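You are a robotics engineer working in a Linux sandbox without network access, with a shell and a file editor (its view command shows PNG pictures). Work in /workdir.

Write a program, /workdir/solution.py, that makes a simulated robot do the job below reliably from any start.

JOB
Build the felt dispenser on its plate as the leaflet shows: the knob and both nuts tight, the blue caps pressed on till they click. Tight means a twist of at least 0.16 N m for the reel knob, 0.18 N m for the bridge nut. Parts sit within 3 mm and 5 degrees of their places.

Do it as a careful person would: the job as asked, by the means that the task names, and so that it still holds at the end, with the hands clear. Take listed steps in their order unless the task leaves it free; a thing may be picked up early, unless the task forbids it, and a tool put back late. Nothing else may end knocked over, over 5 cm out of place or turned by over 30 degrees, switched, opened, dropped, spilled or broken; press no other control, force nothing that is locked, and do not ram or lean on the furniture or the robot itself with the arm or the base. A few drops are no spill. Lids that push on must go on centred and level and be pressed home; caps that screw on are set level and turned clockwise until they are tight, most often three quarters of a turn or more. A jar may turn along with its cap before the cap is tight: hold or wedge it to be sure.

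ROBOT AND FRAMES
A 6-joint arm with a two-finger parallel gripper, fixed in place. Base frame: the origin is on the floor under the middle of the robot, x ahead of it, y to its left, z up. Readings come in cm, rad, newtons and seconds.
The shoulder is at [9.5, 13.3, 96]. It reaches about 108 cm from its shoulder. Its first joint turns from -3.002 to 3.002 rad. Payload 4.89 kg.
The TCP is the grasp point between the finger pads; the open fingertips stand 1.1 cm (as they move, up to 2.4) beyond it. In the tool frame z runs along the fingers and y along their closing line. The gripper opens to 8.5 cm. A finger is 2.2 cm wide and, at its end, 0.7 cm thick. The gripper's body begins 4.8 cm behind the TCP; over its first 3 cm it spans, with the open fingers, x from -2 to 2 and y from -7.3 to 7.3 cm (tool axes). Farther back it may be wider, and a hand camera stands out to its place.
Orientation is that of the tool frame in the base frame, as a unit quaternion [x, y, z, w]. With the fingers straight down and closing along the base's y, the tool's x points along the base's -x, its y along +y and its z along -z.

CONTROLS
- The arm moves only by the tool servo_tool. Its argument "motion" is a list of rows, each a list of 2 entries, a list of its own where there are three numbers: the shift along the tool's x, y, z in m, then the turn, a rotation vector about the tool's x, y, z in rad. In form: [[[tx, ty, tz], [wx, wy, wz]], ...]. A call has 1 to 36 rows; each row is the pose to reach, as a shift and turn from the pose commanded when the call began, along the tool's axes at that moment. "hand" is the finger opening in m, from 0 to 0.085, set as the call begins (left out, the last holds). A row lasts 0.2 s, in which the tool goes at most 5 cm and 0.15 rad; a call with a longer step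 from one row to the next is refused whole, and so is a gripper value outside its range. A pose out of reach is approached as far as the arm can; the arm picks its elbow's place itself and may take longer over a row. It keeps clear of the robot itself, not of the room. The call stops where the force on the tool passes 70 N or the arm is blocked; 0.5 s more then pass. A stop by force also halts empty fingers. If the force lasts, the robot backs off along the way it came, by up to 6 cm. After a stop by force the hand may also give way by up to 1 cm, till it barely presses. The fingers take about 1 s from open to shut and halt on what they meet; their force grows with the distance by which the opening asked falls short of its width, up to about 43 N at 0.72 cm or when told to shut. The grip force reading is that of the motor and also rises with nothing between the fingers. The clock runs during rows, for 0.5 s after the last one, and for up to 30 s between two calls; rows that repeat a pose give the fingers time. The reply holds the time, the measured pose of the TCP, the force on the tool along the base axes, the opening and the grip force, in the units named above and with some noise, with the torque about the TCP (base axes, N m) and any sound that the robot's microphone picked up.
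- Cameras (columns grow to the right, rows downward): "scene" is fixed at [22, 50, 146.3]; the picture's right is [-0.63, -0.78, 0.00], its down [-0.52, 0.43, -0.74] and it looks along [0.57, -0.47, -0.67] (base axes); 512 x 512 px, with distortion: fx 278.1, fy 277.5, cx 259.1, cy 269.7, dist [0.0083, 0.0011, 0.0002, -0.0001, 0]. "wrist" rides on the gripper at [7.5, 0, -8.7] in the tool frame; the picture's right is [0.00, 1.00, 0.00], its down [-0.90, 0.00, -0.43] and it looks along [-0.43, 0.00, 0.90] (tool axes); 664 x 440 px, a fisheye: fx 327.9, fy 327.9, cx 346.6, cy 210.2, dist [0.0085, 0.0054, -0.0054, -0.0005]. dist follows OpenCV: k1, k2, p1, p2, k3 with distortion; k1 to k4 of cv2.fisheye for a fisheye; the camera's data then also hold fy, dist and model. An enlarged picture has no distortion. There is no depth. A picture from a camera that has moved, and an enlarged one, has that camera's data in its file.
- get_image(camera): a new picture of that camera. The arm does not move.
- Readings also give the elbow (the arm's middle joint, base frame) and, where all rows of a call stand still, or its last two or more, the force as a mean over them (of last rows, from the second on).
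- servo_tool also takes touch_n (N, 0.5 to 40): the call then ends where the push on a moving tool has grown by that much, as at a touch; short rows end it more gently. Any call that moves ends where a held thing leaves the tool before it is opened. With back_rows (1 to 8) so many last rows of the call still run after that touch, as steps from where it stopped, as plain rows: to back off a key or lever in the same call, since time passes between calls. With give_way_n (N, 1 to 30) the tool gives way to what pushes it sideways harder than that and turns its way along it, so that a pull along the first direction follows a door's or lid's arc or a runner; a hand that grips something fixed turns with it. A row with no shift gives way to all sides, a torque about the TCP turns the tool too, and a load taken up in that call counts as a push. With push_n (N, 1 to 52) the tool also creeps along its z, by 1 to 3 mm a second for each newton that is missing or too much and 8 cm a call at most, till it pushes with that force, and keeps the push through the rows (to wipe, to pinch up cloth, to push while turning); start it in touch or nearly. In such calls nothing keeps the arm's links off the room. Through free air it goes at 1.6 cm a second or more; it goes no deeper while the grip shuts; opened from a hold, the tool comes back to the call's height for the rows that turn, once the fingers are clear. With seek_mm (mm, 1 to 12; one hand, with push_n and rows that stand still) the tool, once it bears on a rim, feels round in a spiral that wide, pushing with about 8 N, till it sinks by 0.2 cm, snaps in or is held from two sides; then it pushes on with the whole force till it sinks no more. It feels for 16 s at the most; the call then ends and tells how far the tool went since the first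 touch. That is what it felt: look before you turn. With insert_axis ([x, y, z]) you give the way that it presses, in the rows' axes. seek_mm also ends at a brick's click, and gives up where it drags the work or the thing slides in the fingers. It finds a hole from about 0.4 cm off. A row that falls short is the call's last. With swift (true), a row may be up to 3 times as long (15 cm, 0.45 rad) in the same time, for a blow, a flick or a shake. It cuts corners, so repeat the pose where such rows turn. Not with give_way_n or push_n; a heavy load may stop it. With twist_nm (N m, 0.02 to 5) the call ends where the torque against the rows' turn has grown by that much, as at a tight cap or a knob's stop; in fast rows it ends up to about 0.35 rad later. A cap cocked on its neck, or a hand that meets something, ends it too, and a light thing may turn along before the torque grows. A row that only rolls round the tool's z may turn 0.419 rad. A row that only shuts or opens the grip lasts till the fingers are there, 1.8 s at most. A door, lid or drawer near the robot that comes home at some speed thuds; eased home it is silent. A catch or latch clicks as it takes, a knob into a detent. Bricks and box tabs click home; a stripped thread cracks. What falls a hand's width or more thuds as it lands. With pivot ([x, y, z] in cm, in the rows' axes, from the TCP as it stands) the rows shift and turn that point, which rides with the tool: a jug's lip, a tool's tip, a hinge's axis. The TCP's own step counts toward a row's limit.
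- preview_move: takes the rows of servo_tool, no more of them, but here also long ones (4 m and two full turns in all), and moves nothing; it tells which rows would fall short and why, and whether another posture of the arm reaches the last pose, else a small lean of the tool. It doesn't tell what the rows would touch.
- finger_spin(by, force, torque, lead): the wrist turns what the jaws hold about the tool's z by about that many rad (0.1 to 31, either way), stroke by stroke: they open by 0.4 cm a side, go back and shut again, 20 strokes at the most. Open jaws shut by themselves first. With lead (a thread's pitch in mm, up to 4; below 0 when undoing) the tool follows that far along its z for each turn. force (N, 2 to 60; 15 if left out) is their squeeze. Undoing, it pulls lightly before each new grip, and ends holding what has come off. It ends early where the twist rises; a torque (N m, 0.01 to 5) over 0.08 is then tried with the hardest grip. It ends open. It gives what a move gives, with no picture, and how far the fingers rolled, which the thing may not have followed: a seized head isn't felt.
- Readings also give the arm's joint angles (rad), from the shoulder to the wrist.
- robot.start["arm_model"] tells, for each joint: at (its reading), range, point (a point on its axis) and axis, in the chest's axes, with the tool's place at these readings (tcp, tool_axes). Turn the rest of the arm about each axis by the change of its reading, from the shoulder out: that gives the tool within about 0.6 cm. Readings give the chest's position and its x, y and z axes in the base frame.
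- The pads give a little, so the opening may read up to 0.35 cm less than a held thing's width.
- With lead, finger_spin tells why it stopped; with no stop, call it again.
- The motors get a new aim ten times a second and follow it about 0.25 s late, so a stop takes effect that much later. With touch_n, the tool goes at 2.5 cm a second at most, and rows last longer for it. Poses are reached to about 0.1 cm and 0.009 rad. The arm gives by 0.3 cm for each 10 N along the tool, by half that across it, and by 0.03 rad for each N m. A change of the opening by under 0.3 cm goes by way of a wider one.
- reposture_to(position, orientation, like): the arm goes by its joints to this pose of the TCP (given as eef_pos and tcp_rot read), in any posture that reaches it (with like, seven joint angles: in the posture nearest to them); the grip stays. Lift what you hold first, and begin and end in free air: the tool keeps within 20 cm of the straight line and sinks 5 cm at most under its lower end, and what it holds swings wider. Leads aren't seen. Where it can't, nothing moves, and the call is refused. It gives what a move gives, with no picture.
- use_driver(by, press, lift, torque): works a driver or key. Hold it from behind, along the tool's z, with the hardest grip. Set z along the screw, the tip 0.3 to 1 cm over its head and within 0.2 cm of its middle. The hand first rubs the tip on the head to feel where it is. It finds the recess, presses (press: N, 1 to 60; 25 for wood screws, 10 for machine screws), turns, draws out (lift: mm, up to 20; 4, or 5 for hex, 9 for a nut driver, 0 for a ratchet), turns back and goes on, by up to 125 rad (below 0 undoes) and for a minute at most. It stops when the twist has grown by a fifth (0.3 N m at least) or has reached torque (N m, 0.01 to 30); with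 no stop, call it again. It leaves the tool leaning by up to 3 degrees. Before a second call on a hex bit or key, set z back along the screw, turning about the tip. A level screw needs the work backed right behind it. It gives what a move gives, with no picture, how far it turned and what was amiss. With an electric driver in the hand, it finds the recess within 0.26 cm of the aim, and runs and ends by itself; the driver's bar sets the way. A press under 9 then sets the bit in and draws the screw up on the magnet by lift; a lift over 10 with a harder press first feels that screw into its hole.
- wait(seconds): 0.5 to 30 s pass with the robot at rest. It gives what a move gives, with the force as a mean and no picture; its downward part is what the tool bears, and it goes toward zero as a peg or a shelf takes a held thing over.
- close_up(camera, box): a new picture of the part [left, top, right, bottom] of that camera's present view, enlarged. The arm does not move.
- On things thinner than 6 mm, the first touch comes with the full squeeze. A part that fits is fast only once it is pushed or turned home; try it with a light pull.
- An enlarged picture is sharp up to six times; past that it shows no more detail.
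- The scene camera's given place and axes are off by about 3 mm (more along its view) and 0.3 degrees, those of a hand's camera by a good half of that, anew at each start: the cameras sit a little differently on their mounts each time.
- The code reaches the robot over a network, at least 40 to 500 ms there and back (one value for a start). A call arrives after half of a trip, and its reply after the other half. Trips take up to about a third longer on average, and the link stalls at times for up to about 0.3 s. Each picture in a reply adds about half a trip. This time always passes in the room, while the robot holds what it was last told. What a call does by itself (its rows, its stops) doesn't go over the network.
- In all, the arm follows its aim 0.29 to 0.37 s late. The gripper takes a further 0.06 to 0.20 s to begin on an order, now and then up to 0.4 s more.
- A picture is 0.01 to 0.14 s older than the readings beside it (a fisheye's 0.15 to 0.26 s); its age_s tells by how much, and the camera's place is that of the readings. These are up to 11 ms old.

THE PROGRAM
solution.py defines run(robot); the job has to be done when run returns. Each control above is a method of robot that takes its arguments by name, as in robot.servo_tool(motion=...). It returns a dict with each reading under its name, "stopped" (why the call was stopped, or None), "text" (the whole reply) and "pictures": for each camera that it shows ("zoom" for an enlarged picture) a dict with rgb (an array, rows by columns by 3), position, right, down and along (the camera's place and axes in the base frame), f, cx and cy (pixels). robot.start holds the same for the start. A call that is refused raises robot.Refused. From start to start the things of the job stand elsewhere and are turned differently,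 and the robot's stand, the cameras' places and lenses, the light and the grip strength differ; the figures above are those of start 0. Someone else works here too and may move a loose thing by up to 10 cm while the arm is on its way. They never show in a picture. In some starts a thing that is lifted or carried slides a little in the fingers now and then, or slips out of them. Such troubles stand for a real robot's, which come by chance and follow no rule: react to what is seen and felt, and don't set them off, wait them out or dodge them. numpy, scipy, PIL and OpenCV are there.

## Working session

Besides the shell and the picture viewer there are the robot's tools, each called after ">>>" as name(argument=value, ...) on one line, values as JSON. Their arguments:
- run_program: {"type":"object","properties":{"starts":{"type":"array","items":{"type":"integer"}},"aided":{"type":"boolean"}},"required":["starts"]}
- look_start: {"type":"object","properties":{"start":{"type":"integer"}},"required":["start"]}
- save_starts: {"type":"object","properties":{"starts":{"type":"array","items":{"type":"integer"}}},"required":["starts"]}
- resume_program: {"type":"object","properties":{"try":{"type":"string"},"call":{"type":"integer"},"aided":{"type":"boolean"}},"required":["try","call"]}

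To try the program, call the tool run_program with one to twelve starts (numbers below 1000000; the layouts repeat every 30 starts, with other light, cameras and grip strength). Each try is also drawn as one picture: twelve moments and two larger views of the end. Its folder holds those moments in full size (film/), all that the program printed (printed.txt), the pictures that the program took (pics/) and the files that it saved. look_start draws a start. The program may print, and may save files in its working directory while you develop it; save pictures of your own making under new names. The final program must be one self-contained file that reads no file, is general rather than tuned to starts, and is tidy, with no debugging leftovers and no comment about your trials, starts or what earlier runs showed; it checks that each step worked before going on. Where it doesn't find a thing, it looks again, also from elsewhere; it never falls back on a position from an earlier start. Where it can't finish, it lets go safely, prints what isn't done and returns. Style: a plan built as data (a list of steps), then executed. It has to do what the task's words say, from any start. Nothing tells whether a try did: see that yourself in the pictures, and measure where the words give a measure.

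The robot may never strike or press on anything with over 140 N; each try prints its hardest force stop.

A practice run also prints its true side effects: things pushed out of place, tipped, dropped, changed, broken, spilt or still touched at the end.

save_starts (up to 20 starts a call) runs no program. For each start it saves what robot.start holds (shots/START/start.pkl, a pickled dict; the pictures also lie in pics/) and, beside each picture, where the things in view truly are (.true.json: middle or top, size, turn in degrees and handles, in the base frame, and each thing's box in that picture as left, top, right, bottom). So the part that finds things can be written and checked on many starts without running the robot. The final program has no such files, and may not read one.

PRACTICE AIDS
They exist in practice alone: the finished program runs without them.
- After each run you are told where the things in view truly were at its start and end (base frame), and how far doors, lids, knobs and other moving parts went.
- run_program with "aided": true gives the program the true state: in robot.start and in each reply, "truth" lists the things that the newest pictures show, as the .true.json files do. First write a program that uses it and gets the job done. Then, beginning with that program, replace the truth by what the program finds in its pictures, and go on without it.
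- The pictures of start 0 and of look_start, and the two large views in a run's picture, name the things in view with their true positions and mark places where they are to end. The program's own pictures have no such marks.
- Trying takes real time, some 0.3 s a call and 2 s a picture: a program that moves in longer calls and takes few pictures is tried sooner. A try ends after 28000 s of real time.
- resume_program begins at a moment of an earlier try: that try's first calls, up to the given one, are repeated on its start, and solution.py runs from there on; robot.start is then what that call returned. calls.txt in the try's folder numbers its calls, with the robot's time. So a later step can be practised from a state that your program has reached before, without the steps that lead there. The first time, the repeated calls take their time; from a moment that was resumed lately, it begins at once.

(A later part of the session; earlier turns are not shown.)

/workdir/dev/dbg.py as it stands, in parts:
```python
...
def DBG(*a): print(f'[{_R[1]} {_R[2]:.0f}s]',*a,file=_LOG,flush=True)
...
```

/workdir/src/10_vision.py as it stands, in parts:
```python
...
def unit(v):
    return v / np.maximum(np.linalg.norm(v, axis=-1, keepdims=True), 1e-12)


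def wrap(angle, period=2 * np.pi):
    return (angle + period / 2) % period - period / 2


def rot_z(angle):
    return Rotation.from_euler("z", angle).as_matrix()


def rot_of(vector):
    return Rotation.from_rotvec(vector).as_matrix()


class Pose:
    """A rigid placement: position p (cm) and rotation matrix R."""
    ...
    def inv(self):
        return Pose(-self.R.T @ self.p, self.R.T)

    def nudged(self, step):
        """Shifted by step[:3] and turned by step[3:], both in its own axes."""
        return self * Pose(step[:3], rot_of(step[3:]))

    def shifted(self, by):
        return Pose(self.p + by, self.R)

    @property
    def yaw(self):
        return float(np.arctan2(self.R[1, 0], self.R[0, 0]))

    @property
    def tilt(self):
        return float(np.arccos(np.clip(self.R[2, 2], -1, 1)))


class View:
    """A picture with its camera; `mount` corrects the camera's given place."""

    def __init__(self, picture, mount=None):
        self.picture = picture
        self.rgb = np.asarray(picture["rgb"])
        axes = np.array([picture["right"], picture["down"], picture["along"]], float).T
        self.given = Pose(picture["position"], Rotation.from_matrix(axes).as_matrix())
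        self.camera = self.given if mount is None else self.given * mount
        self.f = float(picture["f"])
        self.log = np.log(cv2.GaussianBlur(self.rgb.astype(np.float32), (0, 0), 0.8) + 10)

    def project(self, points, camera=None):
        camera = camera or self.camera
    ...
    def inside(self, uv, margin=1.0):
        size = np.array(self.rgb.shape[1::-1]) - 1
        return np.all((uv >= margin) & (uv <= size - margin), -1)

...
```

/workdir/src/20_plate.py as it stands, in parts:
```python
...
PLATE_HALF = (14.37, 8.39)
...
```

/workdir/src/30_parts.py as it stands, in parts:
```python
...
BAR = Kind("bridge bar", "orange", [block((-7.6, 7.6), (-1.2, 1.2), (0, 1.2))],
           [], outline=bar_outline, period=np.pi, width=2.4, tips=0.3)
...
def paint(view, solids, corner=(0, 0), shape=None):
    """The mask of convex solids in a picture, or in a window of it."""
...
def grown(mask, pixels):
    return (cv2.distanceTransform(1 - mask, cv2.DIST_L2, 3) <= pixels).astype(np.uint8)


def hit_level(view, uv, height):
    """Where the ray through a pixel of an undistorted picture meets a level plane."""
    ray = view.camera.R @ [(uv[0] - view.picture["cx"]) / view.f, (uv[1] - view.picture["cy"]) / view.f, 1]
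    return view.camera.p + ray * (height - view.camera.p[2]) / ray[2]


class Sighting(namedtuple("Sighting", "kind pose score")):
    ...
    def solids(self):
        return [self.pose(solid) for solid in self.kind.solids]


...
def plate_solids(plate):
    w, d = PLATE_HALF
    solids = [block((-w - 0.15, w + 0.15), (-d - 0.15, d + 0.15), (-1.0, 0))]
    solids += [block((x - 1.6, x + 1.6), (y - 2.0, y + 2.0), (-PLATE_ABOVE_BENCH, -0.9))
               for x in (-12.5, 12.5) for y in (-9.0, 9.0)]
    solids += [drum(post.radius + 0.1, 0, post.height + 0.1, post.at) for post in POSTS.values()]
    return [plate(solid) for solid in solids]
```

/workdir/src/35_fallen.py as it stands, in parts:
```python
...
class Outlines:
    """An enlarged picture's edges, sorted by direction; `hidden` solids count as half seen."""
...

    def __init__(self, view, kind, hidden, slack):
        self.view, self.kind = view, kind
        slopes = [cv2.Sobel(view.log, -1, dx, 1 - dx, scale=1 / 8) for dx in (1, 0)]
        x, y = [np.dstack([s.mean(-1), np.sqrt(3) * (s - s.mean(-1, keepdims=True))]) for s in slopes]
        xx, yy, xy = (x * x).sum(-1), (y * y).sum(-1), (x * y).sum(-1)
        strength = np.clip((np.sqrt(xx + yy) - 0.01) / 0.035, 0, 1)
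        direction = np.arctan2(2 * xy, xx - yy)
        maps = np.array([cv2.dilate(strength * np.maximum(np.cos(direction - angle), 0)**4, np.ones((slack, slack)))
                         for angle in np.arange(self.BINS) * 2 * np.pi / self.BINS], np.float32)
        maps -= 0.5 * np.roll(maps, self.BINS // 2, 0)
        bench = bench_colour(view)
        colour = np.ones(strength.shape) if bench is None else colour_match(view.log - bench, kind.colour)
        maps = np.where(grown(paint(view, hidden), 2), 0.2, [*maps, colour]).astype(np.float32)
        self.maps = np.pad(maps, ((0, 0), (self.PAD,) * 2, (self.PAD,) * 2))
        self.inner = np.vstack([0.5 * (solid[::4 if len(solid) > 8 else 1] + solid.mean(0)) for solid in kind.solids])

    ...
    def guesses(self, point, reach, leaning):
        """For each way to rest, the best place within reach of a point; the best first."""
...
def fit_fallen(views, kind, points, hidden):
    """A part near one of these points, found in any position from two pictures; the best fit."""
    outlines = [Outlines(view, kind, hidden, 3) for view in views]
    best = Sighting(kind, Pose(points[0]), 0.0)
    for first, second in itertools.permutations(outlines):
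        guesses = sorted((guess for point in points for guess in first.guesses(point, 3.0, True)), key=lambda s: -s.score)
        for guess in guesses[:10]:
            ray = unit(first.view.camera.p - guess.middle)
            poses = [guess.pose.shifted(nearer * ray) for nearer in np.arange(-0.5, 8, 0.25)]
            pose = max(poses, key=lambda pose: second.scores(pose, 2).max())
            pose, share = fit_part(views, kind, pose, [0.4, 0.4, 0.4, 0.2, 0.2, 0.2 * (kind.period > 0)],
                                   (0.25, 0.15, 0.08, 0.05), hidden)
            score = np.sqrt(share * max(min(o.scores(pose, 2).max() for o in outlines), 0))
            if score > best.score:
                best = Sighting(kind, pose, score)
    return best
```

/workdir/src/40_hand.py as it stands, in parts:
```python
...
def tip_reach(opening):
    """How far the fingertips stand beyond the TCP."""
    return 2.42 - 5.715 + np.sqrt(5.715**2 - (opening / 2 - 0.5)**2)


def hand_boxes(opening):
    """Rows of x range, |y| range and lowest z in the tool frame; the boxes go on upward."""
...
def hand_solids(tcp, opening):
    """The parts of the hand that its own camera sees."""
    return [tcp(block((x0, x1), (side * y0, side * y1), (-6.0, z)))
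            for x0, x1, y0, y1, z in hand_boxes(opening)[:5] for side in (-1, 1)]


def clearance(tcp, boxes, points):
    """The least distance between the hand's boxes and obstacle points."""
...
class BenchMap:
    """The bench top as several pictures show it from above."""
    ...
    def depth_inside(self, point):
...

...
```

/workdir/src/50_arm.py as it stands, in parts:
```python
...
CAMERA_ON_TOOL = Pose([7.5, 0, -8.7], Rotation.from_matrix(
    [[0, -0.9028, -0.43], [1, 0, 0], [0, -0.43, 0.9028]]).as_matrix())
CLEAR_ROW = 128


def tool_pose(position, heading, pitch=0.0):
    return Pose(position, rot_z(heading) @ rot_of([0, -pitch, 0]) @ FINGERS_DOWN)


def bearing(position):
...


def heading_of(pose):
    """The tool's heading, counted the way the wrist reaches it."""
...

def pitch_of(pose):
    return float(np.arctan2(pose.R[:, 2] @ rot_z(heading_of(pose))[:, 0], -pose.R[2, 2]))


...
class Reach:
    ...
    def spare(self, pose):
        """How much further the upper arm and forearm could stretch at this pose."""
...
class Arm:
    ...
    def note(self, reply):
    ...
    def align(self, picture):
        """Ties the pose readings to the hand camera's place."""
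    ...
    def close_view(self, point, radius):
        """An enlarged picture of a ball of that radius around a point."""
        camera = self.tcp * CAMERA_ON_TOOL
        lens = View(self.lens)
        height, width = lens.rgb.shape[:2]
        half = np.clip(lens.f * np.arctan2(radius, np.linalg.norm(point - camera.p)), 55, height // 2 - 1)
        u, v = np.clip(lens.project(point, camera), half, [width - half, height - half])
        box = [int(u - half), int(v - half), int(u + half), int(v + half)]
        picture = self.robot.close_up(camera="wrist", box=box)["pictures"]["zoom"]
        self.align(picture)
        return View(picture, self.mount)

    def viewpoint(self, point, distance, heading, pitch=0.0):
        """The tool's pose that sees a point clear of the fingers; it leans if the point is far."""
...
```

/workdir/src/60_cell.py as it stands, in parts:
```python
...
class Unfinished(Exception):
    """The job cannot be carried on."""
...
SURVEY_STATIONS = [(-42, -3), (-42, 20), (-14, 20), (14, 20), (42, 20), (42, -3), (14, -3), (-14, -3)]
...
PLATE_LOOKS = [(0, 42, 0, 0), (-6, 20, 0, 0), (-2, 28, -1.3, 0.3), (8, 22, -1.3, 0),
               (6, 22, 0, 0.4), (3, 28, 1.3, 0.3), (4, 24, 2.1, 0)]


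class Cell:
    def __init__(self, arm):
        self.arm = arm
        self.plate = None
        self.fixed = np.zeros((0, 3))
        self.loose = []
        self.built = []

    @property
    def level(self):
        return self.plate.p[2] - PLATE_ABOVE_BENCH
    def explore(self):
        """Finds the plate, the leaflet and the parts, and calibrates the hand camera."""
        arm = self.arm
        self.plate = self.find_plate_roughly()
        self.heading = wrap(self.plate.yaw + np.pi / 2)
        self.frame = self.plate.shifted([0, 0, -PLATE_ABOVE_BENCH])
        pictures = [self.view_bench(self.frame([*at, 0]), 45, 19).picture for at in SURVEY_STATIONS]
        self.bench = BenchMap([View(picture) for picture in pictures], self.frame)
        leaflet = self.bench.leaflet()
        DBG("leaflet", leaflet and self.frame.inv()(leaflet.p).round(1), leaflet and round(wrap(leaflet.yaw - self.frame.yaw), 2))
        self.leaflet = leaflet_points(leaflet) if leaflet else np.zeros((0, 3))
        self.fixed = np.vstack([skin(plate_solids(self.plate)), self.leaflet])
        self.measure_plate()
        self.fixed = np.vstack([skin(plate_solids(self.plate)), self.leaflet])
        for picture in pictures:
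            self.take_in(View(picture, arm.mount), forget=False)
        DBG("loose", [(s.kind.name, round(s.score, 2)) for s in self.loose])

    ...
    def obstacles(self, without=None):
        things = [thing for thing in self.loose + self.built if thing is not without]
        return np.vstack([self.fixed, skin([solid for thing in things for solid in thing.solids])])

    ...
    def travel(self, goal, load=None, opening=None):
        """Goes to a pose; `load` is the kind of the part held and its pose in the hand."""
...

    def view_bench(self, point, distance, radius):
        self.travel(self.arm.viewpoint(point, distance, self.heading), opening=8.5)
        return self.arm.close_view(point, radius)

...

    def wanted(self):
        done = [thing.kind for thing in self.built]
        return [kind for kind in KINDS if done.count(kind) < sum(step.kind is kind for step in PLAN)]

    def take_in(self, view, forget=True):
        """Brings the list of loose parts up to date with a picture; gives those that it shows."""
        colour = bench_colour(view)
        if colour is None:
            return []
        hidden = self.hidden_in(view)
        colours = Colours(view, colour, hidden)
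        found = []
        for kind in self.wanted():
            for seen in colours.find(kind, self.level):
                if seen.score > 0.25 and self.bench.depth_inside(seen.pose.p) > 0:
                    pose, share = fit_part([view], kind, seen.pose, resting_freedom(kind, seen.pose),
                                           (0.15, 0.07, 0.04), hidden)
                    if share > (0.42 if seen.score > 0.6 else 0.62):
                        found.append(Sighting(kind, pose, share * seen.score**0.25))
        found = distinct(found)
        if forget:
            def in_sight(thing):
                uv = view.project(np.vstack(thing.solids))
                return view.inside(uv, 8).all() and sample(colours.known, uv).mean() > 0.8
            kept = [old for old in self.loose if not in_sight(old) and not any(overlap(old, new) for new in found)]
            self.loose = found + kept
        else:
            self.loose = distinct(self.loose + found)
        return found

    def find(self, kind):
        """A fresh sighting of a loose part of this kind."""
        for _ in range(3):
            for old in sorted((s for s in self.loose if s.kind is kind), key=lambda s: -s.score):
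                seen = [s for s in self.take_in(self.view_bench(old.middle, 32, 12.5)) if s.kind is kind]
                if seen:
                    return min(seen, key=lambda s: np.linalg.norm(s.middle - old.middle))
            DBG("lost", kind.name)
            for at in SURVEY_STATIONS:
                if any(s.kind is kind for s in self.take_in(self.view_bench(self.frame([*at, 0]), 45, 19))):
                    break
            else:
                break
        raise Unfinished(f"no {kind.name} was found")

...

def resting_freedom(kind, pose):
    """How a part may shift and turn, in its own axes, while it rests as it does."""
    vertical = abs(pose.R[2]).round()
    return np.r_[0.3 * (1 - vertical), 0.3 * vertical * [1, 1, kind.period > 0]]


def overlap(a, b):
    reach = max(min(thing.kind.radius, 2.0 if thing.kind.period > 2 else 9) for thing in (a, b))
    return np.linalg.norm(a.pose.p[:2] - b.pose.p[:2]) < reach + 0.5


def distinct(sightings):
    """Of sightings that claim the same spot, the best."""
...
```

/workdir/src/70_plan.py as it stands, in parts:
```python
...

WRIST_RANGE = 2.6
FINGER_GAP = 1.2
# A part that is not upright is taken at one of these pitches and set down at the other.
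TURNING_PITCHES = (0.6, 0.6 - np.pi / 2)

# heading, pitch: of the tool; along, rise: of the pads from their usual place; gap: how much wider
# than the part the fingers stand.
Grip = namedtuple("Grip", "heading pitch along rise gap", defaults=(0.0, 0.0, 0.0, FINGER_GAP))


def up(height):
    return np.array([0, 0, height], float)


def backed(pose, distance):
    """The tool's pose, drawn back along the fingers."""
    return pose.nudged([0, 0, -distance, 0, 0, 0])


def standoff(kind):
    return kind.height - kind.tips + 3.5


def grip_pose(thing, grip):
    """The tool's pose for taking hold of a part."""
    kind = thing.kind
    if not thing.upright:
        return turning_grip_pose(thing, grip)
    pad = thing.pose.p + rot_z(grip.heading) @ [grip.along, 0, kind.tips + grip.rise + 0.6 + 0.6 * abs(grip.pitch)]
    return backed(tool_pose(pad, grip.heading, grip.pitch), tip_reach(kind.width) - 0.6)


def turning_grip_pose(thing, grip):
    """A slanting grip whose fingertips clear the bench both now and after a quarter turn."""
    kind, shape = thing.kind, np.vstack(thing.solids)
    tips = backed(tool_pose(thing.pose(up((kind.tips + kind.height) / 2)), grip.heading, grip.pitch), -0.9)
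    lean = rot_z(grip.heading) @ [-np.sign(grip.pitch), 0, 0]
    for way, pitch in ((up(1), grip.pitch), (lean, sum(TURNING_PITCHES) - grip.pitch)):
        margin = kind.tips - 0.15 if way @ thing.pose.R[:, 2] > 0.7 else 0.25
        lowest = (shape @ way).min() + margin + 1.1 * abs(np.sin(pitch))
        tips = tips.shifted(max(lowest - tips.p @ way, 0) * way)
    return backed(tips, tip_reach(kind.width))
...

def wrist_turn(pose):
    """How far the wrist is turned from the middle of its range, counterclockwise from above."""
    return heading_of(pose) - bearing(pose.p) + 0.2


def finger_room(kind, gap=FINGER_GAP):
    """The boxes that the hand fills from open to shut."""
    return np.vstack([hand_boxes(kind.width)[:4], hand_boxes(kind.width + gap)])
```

```bash
cd /workdir && cp -r src old/src_019
python3 - <<'E'
def sub(p,a,b,n=1):
    s=open(p).read(); assert s.count(a)>=1,(p,a); open(p,'w').write(s.replace(a,b) if n==0 else s.replace(a,b,n))
# helpers
sub('src/10_vision.py','''def wrap(angle''','''def up(height):
    return np.array([0, 0, height], float)


def wrap(angle''')
sub('src/70_plan.py','''def up(height):
    return np.array([0, 0, height], float)


''','')
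sub('src/70_plan.py','''def wrist_turn(pose):
    """How far the wrist is turned from the middle of its range, counterclockwise from above."""
    return heading_of(pose) - bearing(pose.p) + 0.2


''','')
sub('src/70_plan.py','WRIST_RANGE = 2.6\n','')
sub('src/50_arm.py','CLEAR_ROW = 128\n','CLEAR_ROW = 128\nWRIST_RANGE = 2.6\n')
sub('src/50_arm.py','''def pitch_of(pose):
    return float(np.arctan2(pose.R[:, 2] @ rot_z(heading_of(pose))[:, 0], -pose.R[2, 2]))
''','''def wrist_turn(pose):
    """How far the wrist is turned from the middle of its range, counterclockwise from above."""
    return heading_of(pose) - bearing(pose.p) + 0.2


def backed(pose, distance):
    """The tool's pose, drawn back along the fingers."""
    return pose.nudged([0, 0, -distance, 0, 0, 0])
''')
sub('src/70_plan.py','''def backed(pose, distance):
    """The tool's pose, drawn back along the fingers."""
    return pose.nudged([0, 0, -distance, 0, 0, 0])


''','')
sub('src/30_parts.py','''    @property
    def upright(self):
        return self.pose.tilt < 0.5

    @property
    def middle(self):
        return self.pose([0, 0, self.kind.height / 2])
''','''    """A part as it was seen, and how sure that is."""

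    @property
    def standing(self):
        return self.pose.tilt < 0.1

    @property
    def lying(self):
        return self.pose.tilt > 1.0

    @property
    def middle(self):
        return self.pose(up(self.kind.height / 2))
''')
sub('src/35_fallen.py','''                best = Sighting(kind, pose, score)
    return best
''','''                best = Sighting(kind, pose, score)
    if kind.reversible and best.pose.tilt > np.pi / 2:
        best = best._replace(pose=best.pose.nudged([0, 0, kind.height, np.pi, 0, 0]))
    for point in points:
        if best.pose.tilt < 0.15 and abs(best.pose.p[2] - point[2]) < 0.35:
            return best._replace(pose=Pose([*best.middle[:2], point[2]], rot_z(best.pose.yaw)))
    return best
''')

p='src/60_cell.py'; s=open(p).read()
a=s.index('    def view_bench('); b=s.index('    def wanted(')
s=s[:a]+'''    def view_from(self, pose, point, radius):
        self.travel(pose, opening=8.5)
        return self.arm.close_view(point, radius)

    def survey_view(self, point, turn=0.0):
        return self.view_from(self.arm.viewpoint(point, 45, self.heading + turn), point, 19)

    def viewpoints(self, thing, distance):
        """Tool poses from which to look at a part, each with how clear its sight is."""
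        points = self.obstacles(without=thing)
        poses = [self.arm.viewpoint(thing.middle, distance, self.heading + turn, pitch) for turn, pitch in PART_LOOKS]
        free = [pose for pose in poses if clearance(pose, hand_boxes(8.5), points) > 1.5
                and self.arm.reach.spare(pose) > 0 and abs(wrist_turn(pose)) < WRIST_RANGE]
        return [(sight(thing, pose, points), pose) for pose in free]

    def hidden_in(self, view, loose):
        """The hand, the plate's posts and feet, the parts built in and some loose ones, as solids."""
        return (hand_solids(view.given * CAMERA_ON_TOOL.inv(), 8.5) + plate_solids(self.plate)[1:]
                + [solid for thing in self.built + loose for solid in thing.solids])

'''+s[b:]
s=s.replace('''        hidden = self.hidden_in(view)
''','''        hidden = self.hidden_in(view, [thing for thing in self.loose if not thing.standing]) + plate_solids(self.plate)[:1]
''')
s=s.replace("self.view_bench(self.frame([*at, 0]), 45, 19).picture","self.survey_view(self.frame([*at, 0])).picture")
s=s.replace('''(4, 24, 2.1, 0)]
''','''(4, 24, 2.1, 0)]
# Looks at a part: heading against the bench's, pitch.
PART_LOOKS = [(0, 0), (-1.0, 0.3), (1.0, 0.3), (0, -0.45), (-2.1, 0.2), (2.1, 0.2), (0, -0.7)]
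''')
s=s.replace("if thing is not without]","if not (without and overlap(thing, without) and thing in self.loose)]") if False else s
a=s.index('    def find(self, kind)'); b=s.index('def resting_freedom')
s=s[:a]+'''    def note(self, thing):
        self.loose = [thing] + [other for other in self.loose if not overlap(thing, other)]
        return thing

    def find(self, kind):
        """A fresh sighting of a loose part of this kind."""
        near = self.frame.p
        for old in sorted((thing for thing in self.loose if thing.kind is kind), key=lambda s: -s.score):
            seen, near = self.look_again(old), old.middle
            if seen:
                return seen
        DBG("lost", kind.name)
        seen = self.search(kind, near)
        if not seen:
            raise Unfinished(f"no {kind.name} was found")
        return seen

    def look_again(self, old):
        """The part that was last seen so, as it is now; or None."""
        looks = self.viewpoints(old, 32)
        if looks and old.standing and abs(old.pose.p[2] - self.level) < 0.5:
            view = self.view_from(max(looks, key=lambda look: look[0])[1], old.middle, 12.5)
            seen = [thing for thing in self.take_in(view) if thing.kind is old.kind]
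            if seen:
                return min(seen, key=lambda thing: np.linalg.norm(thing.middle - old.middle))
        self.loose = [thing for thing in self.loose if thing is not old]
        seen = self.examine(old)
        return self.note(seen) if seen.score > FAINT else None

    def examine(self, rough):
        """Looks closely at a spot from two sides, for a part in any position."""
        def worth(pair):
            eyes = [unit(pose(CAMERA_ON_TOOL.p) - rough.middle) for _, pose in pair]
            return pair[0][0] + pair[1][0] + 2 * min(np.linalg.norm(eyes[0] - eyes[1]), 0.7)

        pair = max(itertools.combinations(self.viewpoints(rough, 26), 2), key=worth, default=None)
        if pair is None:
            return rough._replace(score=0.0)
        views = [self.view_from(pose, rough.middle, max(rough.kind.radius + 3, 7)) for _, pose in pair]
        others = [thing for thing in self.loose if thing.score > SURE and not overlap(thing, rough)]
        levels = [self.level] + [self.plate.p[2]] * self.over_plate(rough.middle, 2.0)
        seen = fit_fallen(views, rough.kind, [np.r_[rough.middle[:2], level] for level in levels],
                          [self.hidden_in(view, others) for view in views])
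        DBG(" examined", rough.kind.name, self.plate.inv()(rough.middle).round(1), round(rough.score, 2), "->", self.plate.inv()(seen.middle).round(1), "tilt %.2f" % seen.pose.tilt, round(seen.score, 2))
        return seen

    def over_plate(self, point, margin):
        return bool(np.all(abs(self.plate.inv()(point)[:2]) < np.array(PLATE_HALF) + margin))

    def suspects(self, view, kind):
        """Spots in a survey picture where a part of this kind may be."""
        standing = [thing._replace(score=thing.score + 0.3) for thing in self.take_in(view) if thing.kind is kind]
        others = [thing for thing in self.loose if thing.score > SURE and thing.kind is not kind]
        outlines = Outlines(view, kind, self.hidden_in(view, others) + [self.leaflet] * bool(len(self.leaflet)))
        spots = [self.plate([x, y, 0]) for x in (-11.4, -3.8, 3.8, 11.4) for y in (-5.5, 0, 5.5)]
        spots += [spot for spot in self.bench_spots(7.0) if not self.over_plate(spot, -4.0)]
        return standing + [guess for spot in spots if view.inside(view.project(spot), -20)
                           for guess in outlines.guesses(spot, 4.0, False)[:1] if guess.score > 0.25]

    def bench_spots(self, pitch):
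        every = int(pitch / BenchMap.CELL)
        spots = self.bench.points[::every, ::every].reshape(-1, 3) * [1, 1, 0] + up(self.level)
        return np.array([spot for spot in spots if self.bench.depth_inside(spot) > -2])

    def search(self, kind, near):
        """Finds one more part of this kind, be it fallen, first near a point and then all over; or None."""
        ruled_out = [thing for thing in self.loose if thing.kind is kind]
        stations = [self.frame([*at, 0]) for at in SURVEY_STATIONS]
        best = Sighting(kind, self.frame, 0.0)
        for places, turn in (([np.r_[near[:2], self.level]], 0.0), (stations, 0.0), (stations, 1.3), (stations, -1.3)):
            suspects = [thing for place in places for thing in self.suspects(self.survey_view(place, turn), kind)]
            fresh = [thing for thing in distinct(suspects) if not any(overlap(thing, other) for other in ruled_out)]
            for suspect in fresh[:2 + len(places)]:
                ruled_out.append(suspect)
                best = max(best, self.examine(suspect), key=lambda thing: thing.score)
                if best.score > SURE:
                    break
            if best.score > (SURE if len(places) == 1 else FAINT):
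                return self.note(best._replace(score=2.0))
        return None

    def way_out(self, thing):
        """The level shift that frees a part which reaches under the plate."""
        shape = self.plate.inv()(np.vstack(thing.solids))
        depth = np.array(PLATE_HALF) + 0.3 - abs(shape[:, :2])
        under = depth[(depth > 0).all(1)]
        if not len(under) or shape[(depth > 0).all(1), 2].max() > -0.7:
            return np.zeros(3)
        axis = under.max(0).argmin()
        return self.plate.R[:, axis] * np.sign(shape[:, axis].mean()) * (under[:, axis].max() + 0.5)


def sight(thing, tool, points):
    """From 0 to 1: how wide of obstacle points the hand camera's line of sight to a part runs."""
    ray, offsets = unit(tool(CAMERA_ON_TOOL.p) - thing.middle), points - thing.middle
    wide = np.linalg.norm(np.cross(offsets[offsets @ ray > 1.0], ray), axis=1).min(initial=9.0)
    return min(wide / (min(thing.kind.radius, 1.5) + 0.3), 1.0)


'''+s[b:]
s=s.replace("np.linalg.norm(a.pose.p[:2] - b.pose.p[:2]) < reach + 0.5","np.linalg.norm((a.middle - b.middle)[:2]) < reach + 0.5")
s=s.replace('''

class Cell:''','''SURE, FAINT = 0.6, 0.42  # scores of sightings


class Cell:''')
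s=s.replace('''        things = [thing for thing in self.loose + self.built if thing is not without]
''','''        things = self.built + [thing for thing in self.loose if not (without and overlap(thing, without))]
''')
open(p,'w').write(s)

# per-view hidden solids
p='src/35_fallen.py'; s=open(p).read()
s=s.replace("def __init__(self, view, kind, hidden, slack):","def __init__(self, view, kind, hidden):").replace("np.ones((slack, slack))","np.ones((3, 3))")
s=s.replace("[Outlines(view, kind, hidden, 3) for view in views]","[Outlines(view, kind, solids) for view, solids in zip(views, hidden)]")
open(p,'w').write(s)
E
grep -n "hidden" src/*.py | grep -v '"""'
```

```text
src/30_parts.py:185:    def __init__(self, view, bench, hidden):
src/30_parts.py:188:        self.known = (1 - grown(paint(view, hidden), 2)).astype(np.float32)
src/30_parts.py:269:def fit_part(views, kind, pose, freedom, spreads=(0.15, 0.07, 0.035, 0.02), hidden=()):
src/30_parts.py:272:    masks = [grown(paint(view, hidden), 3) for view in views]
src/35_fallen.py:32:    def __init__(self, view, kind, hidden):
src/35_fallen.py:44:        maps = np.where(grown(paint(view, hidden), 2), 0.2, [*maps, colour]).astype(np.float32)
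src/35_fallen.py:80:def fit_fallen(views, kind, points, hidden):
src/35_fallen.py:82:    outlines = [Outlines(view, kind, solids) for view, solids in zip(views, hidden)]
src/35_fallen.py:91:                                   (0.25, 0.15, 0.08, 0.05), hidden)
src/60_cell.py:147:    def hidden_in(self, view, loose):
src/60_cell.py:161:        hidden = self.hidden_in(view, [thing for thing in self.loose if not thing.standing]) + plate_solids(self.plate)[:1]
src/60_cell.py:162:        colours = Colours(view, colour, hidden)
src/60_cell.py:168:                                           (0.15, 0.07, 0.04), hidden)
src/60_cell.py:224:                          [self.hidden_in(view, others) for view in views])
src/60_cell.py:235:        outlines = Outlines(view, kind, self.hidden_in(view, others) + [self.leaflet] * bool(len(self.leaflet)))
src/80_handler.py:68:                               hidden=hand_solids(arm.tcp, arm.opening))
src/80_handler.py:109:        hidden = hand_solids(arm.tcp, arm.opening + 0.1)
src/80_handler.py:111:        pose, share = fit_part([view], kind, arm.tcp * held, freedom, hidden=hidden)
src/80_handler.py:116:                other, met = fit_part([view], kind, start, freedom, hidden=hidden)
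src/90_builder.py:125:            hidden = hand_solids(arm.tcp, arm.opening)
src/90_builder.py:128:                                       [0.04, 0.04, 0.3, 0, 0, 0.3 * (kind.period > 0)], hidden=hidden)
```

```bash
cd /workdir && python3 - <<'E'
def sub(p,a,b,n=1):
    s=open(p).read(); assert s.count(a)>=1,(p,a); open(p,'w').write(s.replace(a,b) if n==0 else s.replace(a,b,n))
sub('src/10_vision.py','''    """A picture with its camera; `mount` corrects the camera's given place."""

    def __init__(self, picture, mount=None):
        self.picture = picture
''','''    """A picture with its camera; `mount` corrects the camera's given place, `opening` is the hand's."""

    def __init__(self, picture, mount=None, opening=8.5):
        self.picture, self.opening = picture, opening
''')
sub('src/30_parts.py','''def hit_level(''','''def covered(view, solids, pixels):
    """The mask of these solids and of the fingers in a picture of the hand camera."""
    return grown(paint(view, hand_solids(view.given * CAMERA_ON_TOOL.inv(), view.opening + 0.1) + list(solids)), pixels)


def hit_level(''')
sub('src/30_parts.py','(1 - grown(paint(view, hidden), 2))','(1 - covered(view, hidden, 2))')
sub('src/30_parts.py','[grown(paint(view, hidden), 3) for view in views]','[covered(view, hidden, 3) for view in views]')
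sub('src/35_fallen.py','grown(paint(view, hidden), 2)','covered(view, hidden, 2)')
sub('src/35_fallen.py','[Outlines(view, kind, solids) for view, solids in zip(views, hidden)]','[Outlines(view, kind, hidden) for view in views]')
sub('src/50_arm.py','''box=box)["pictures"]["zoom"]
        self.align(picture)
        return View(picture, self.mount)''','''box=box)["pictures"]["zoom"]
        self.align(picture)
        return View(picture, self.mount, self.opening)''')
sub('src/60_cell.py','''    def hidden_in(self, view, loose):
        """The hand, the plate's posts and feet, the parts built in and some loose ones, as solids."""
        return (hand_solids(view.given * CAMERA_ON_TOOL.inv(), 8.5) + plate_solids(self.plate)[1:]
                + [solid for thing in self.built + loose for solid in thing.solids])
''','''    def known_solids(self, loose):
        """The plate's posts and feet, the parts built in, and these loose ones."""
        return plate_solids(self.plate)[1:] + [solid for thing in self.built + loose for solid in thing.solids]
''')
sub('src/60_cell.py','self.hidden_in(view, [thing for','self.known_solids([thing for')
sub('src/60_cell.py','''        seen = fit_fallen(views, rough.kind, [np.r_[rough.middle[:2], level] for level in levels],
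                          [self.hidden_in(view, others) for view in views])''','''        seen = fit_fallen(views, rough.kind, [np.r_[rough.middle[:2], z] for z in levels], self.known_solids(others))''')
sub('src/60_cell.py','self.hidden_in(view, others) + [self.leaflet]','self.known_solids(others) + [self.leaflet]')
sub('src/90_builder.py','''            hidden = hand_solids(arm.tcp, arm.opening)
''','')
sub('src/90_builder.py',', hidden=hidden)',')')

p='src/70_plan.py'; s=open(p).read()
a=s.index('FINGER_GAP = 1.2')
s=s[:a]+'''FINGER_GAP = 1.2
# The hand clears the bench between these pitches, which lie a quarter turn apart.
PITCH_LIMITS = (0.6 - np.pi / 2, 0.6)

# width: what the fingers close on; gap: how much wider they stand before; heading, pitch: of the
# tool; along, rise: of the pads from their usual place; turning: whether it is to stand the part up.
Grip = namedtuple("Grip", "width heading pitch along rise gap turning", defaults=(0.0, 0.0, 0.0, FINGER_GAP, False))
Held = namedtuple("Held", "kind pose width")


def standoff(kind):
    return kind.height - kind.tips + 3.5


def finger_room(width, gap=FINGER_GAP):
    """The boxes that the hand fills from open to shut."""
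    return np.vstack([hand_boxes(width)[:4], hand_boxes(width + gap)])


def grip_pose(thing, grip):
    """The tool's pose for taking hold of a part; it leans along with a part that leans."""
    if thing.lying:
        return lying_grip_pose(thing, grip)
    pad = rot_z(grip.heading) @ [grip.along, 0, thing.kind.tips + grip.rise + 0.6 + 0.6 * abs(grip.pitch)]
    lean = rot_of(unit(np.cross(up(1), thing.pose.R[:, 2])) * thing.pose.tilt)
    return Pose(thing.pose.p, lean) * backed(tool_pose(pad, grip.heading, grip.pitch), tip_reach(grip.width) - 0.6)


def lying_grip_pose(thing, grip):
    """A grip whose fingertips clear the bench both now and after the part has been turned."""
    kind, shape, ahead = thing.kind, np.vstack(thing.solids), rot_z(grip.heading)[:, 0]
    pad = thing.pose(up((kind.tips + kind.height) / 2)) if grip.width == kind.width else thing.middle
    tips = backed(tool_pose(pad + grip.along * ahead, grip.heading, grip.pitch), -0.9)
    for turn in (0, -np.sign(grip.pitch) * min(thing.pose.tilt, np.pi / 2) * grip.turning):
        way = np.sin(turn) * ahead + up(np.cos(turn))
        margin = kind.tips - 0.15 if way @ thing.pose.R[:, 2] > 0.7 else 0.25
        lowest = (shape @ way).min() + margin + 1.1 * abs(np.sin(grip.pitch + turn))
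        tips = tips.shifted(max(lowest - tips.p @ way, 0) * way)
    return backed(tips, tip_reach(grip.width))


def fit_to_install(step, thing, grip):
    """Whether a part held so can go straight to its place."""
    off_centre = grip.along or grip.rise or not thing.standing
    return not (thing.lying or grip.pitch or abs(grip.along) > 3 or step.finish and off_centre)


def grip_choices(step, thing):
    """Ways to take a part: their costs, lowest first, the grips, and the headings that suit them."""
    kind, around, both = step.kind, np.arange(72) * np.pi / 36, np.array([0, np.pi])
    axis, flipped = bearing(thing.pose.R[:, 2]), thing.pose.tilt > 2.4
    alongs = (0, -1.5, 1.5, -3, 3, -5.5, 5.5) if kind is BAR else (0, -0.5, 0.5)
    rises = {0, 0 if thing.lying else float(np.clip(kind.height - kind.tips - 1.0, 0, 0.8))}
    if thing.lying and not flipped:
        holds = [(kind.width, axis + both), (kind.height, axis + np.pi / 2 + both)]
    else:
        holds = [(kind.width, thing.pose.yaw + both if kind is BAR else around)]
    choices = []
    for (width, headings), *way in itertools.product(holds, (0, 0.12, 0.24, 0.36, 0.48, 0.6, -0.12, -0.24, -0.36, -0.48),
                                                     alongs, rises, (FINGER_GAP, 0.7)):
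        grip = Grip(width, 0.0, *way)
        cost = (0.2 * (not fit_to_install(step, thing, grip)) + 0.25 * thing.lying + 0.4 * abs(grip.pitch)
                + 0.2 * grip.rise + 0.15 * abs(grip.along) / alongs[-1] + 0.3 * (FINGER_GAP - grip.gap))
        choices.append((cost, grip, headings))
    for pitch, gap in itertools.product(PITCH_LIMITS, (FINGER_GAP, 0.7)) if thing.lying else ():
        headings = around if flipped else axis + (both if kind.reversible else np.array([np.pi * (pitch > 0)]))
        choices.append((0.3 * (FINGER_GAP - gap), Grip(kind.width, 0.0, pitch, gap=gap, turning=True), headings))
    return sorted(choices, key=lambda choice: choice[0])


def resting_pitch(held):
    """The tool's pitch at which the held part can be put down: upright if the hand allows, else lying."""
    x, y, z = held.pose.R[:, 2]
    pitch = np.arctan2(-x, -z) if abs(y) < 0.7 else 0.0
    while not PITCH_LIMITS[0] - 0.15 < pitch < PITCH_LIMITS[1] + 0.15:
        pitch -= np.sign(pitch) * np.pi / 2
    return float(np.clip(pitch, *PITCH_LIMITS))
'''
open(p,'w').write(s)
E
```

```text
(no output)
```

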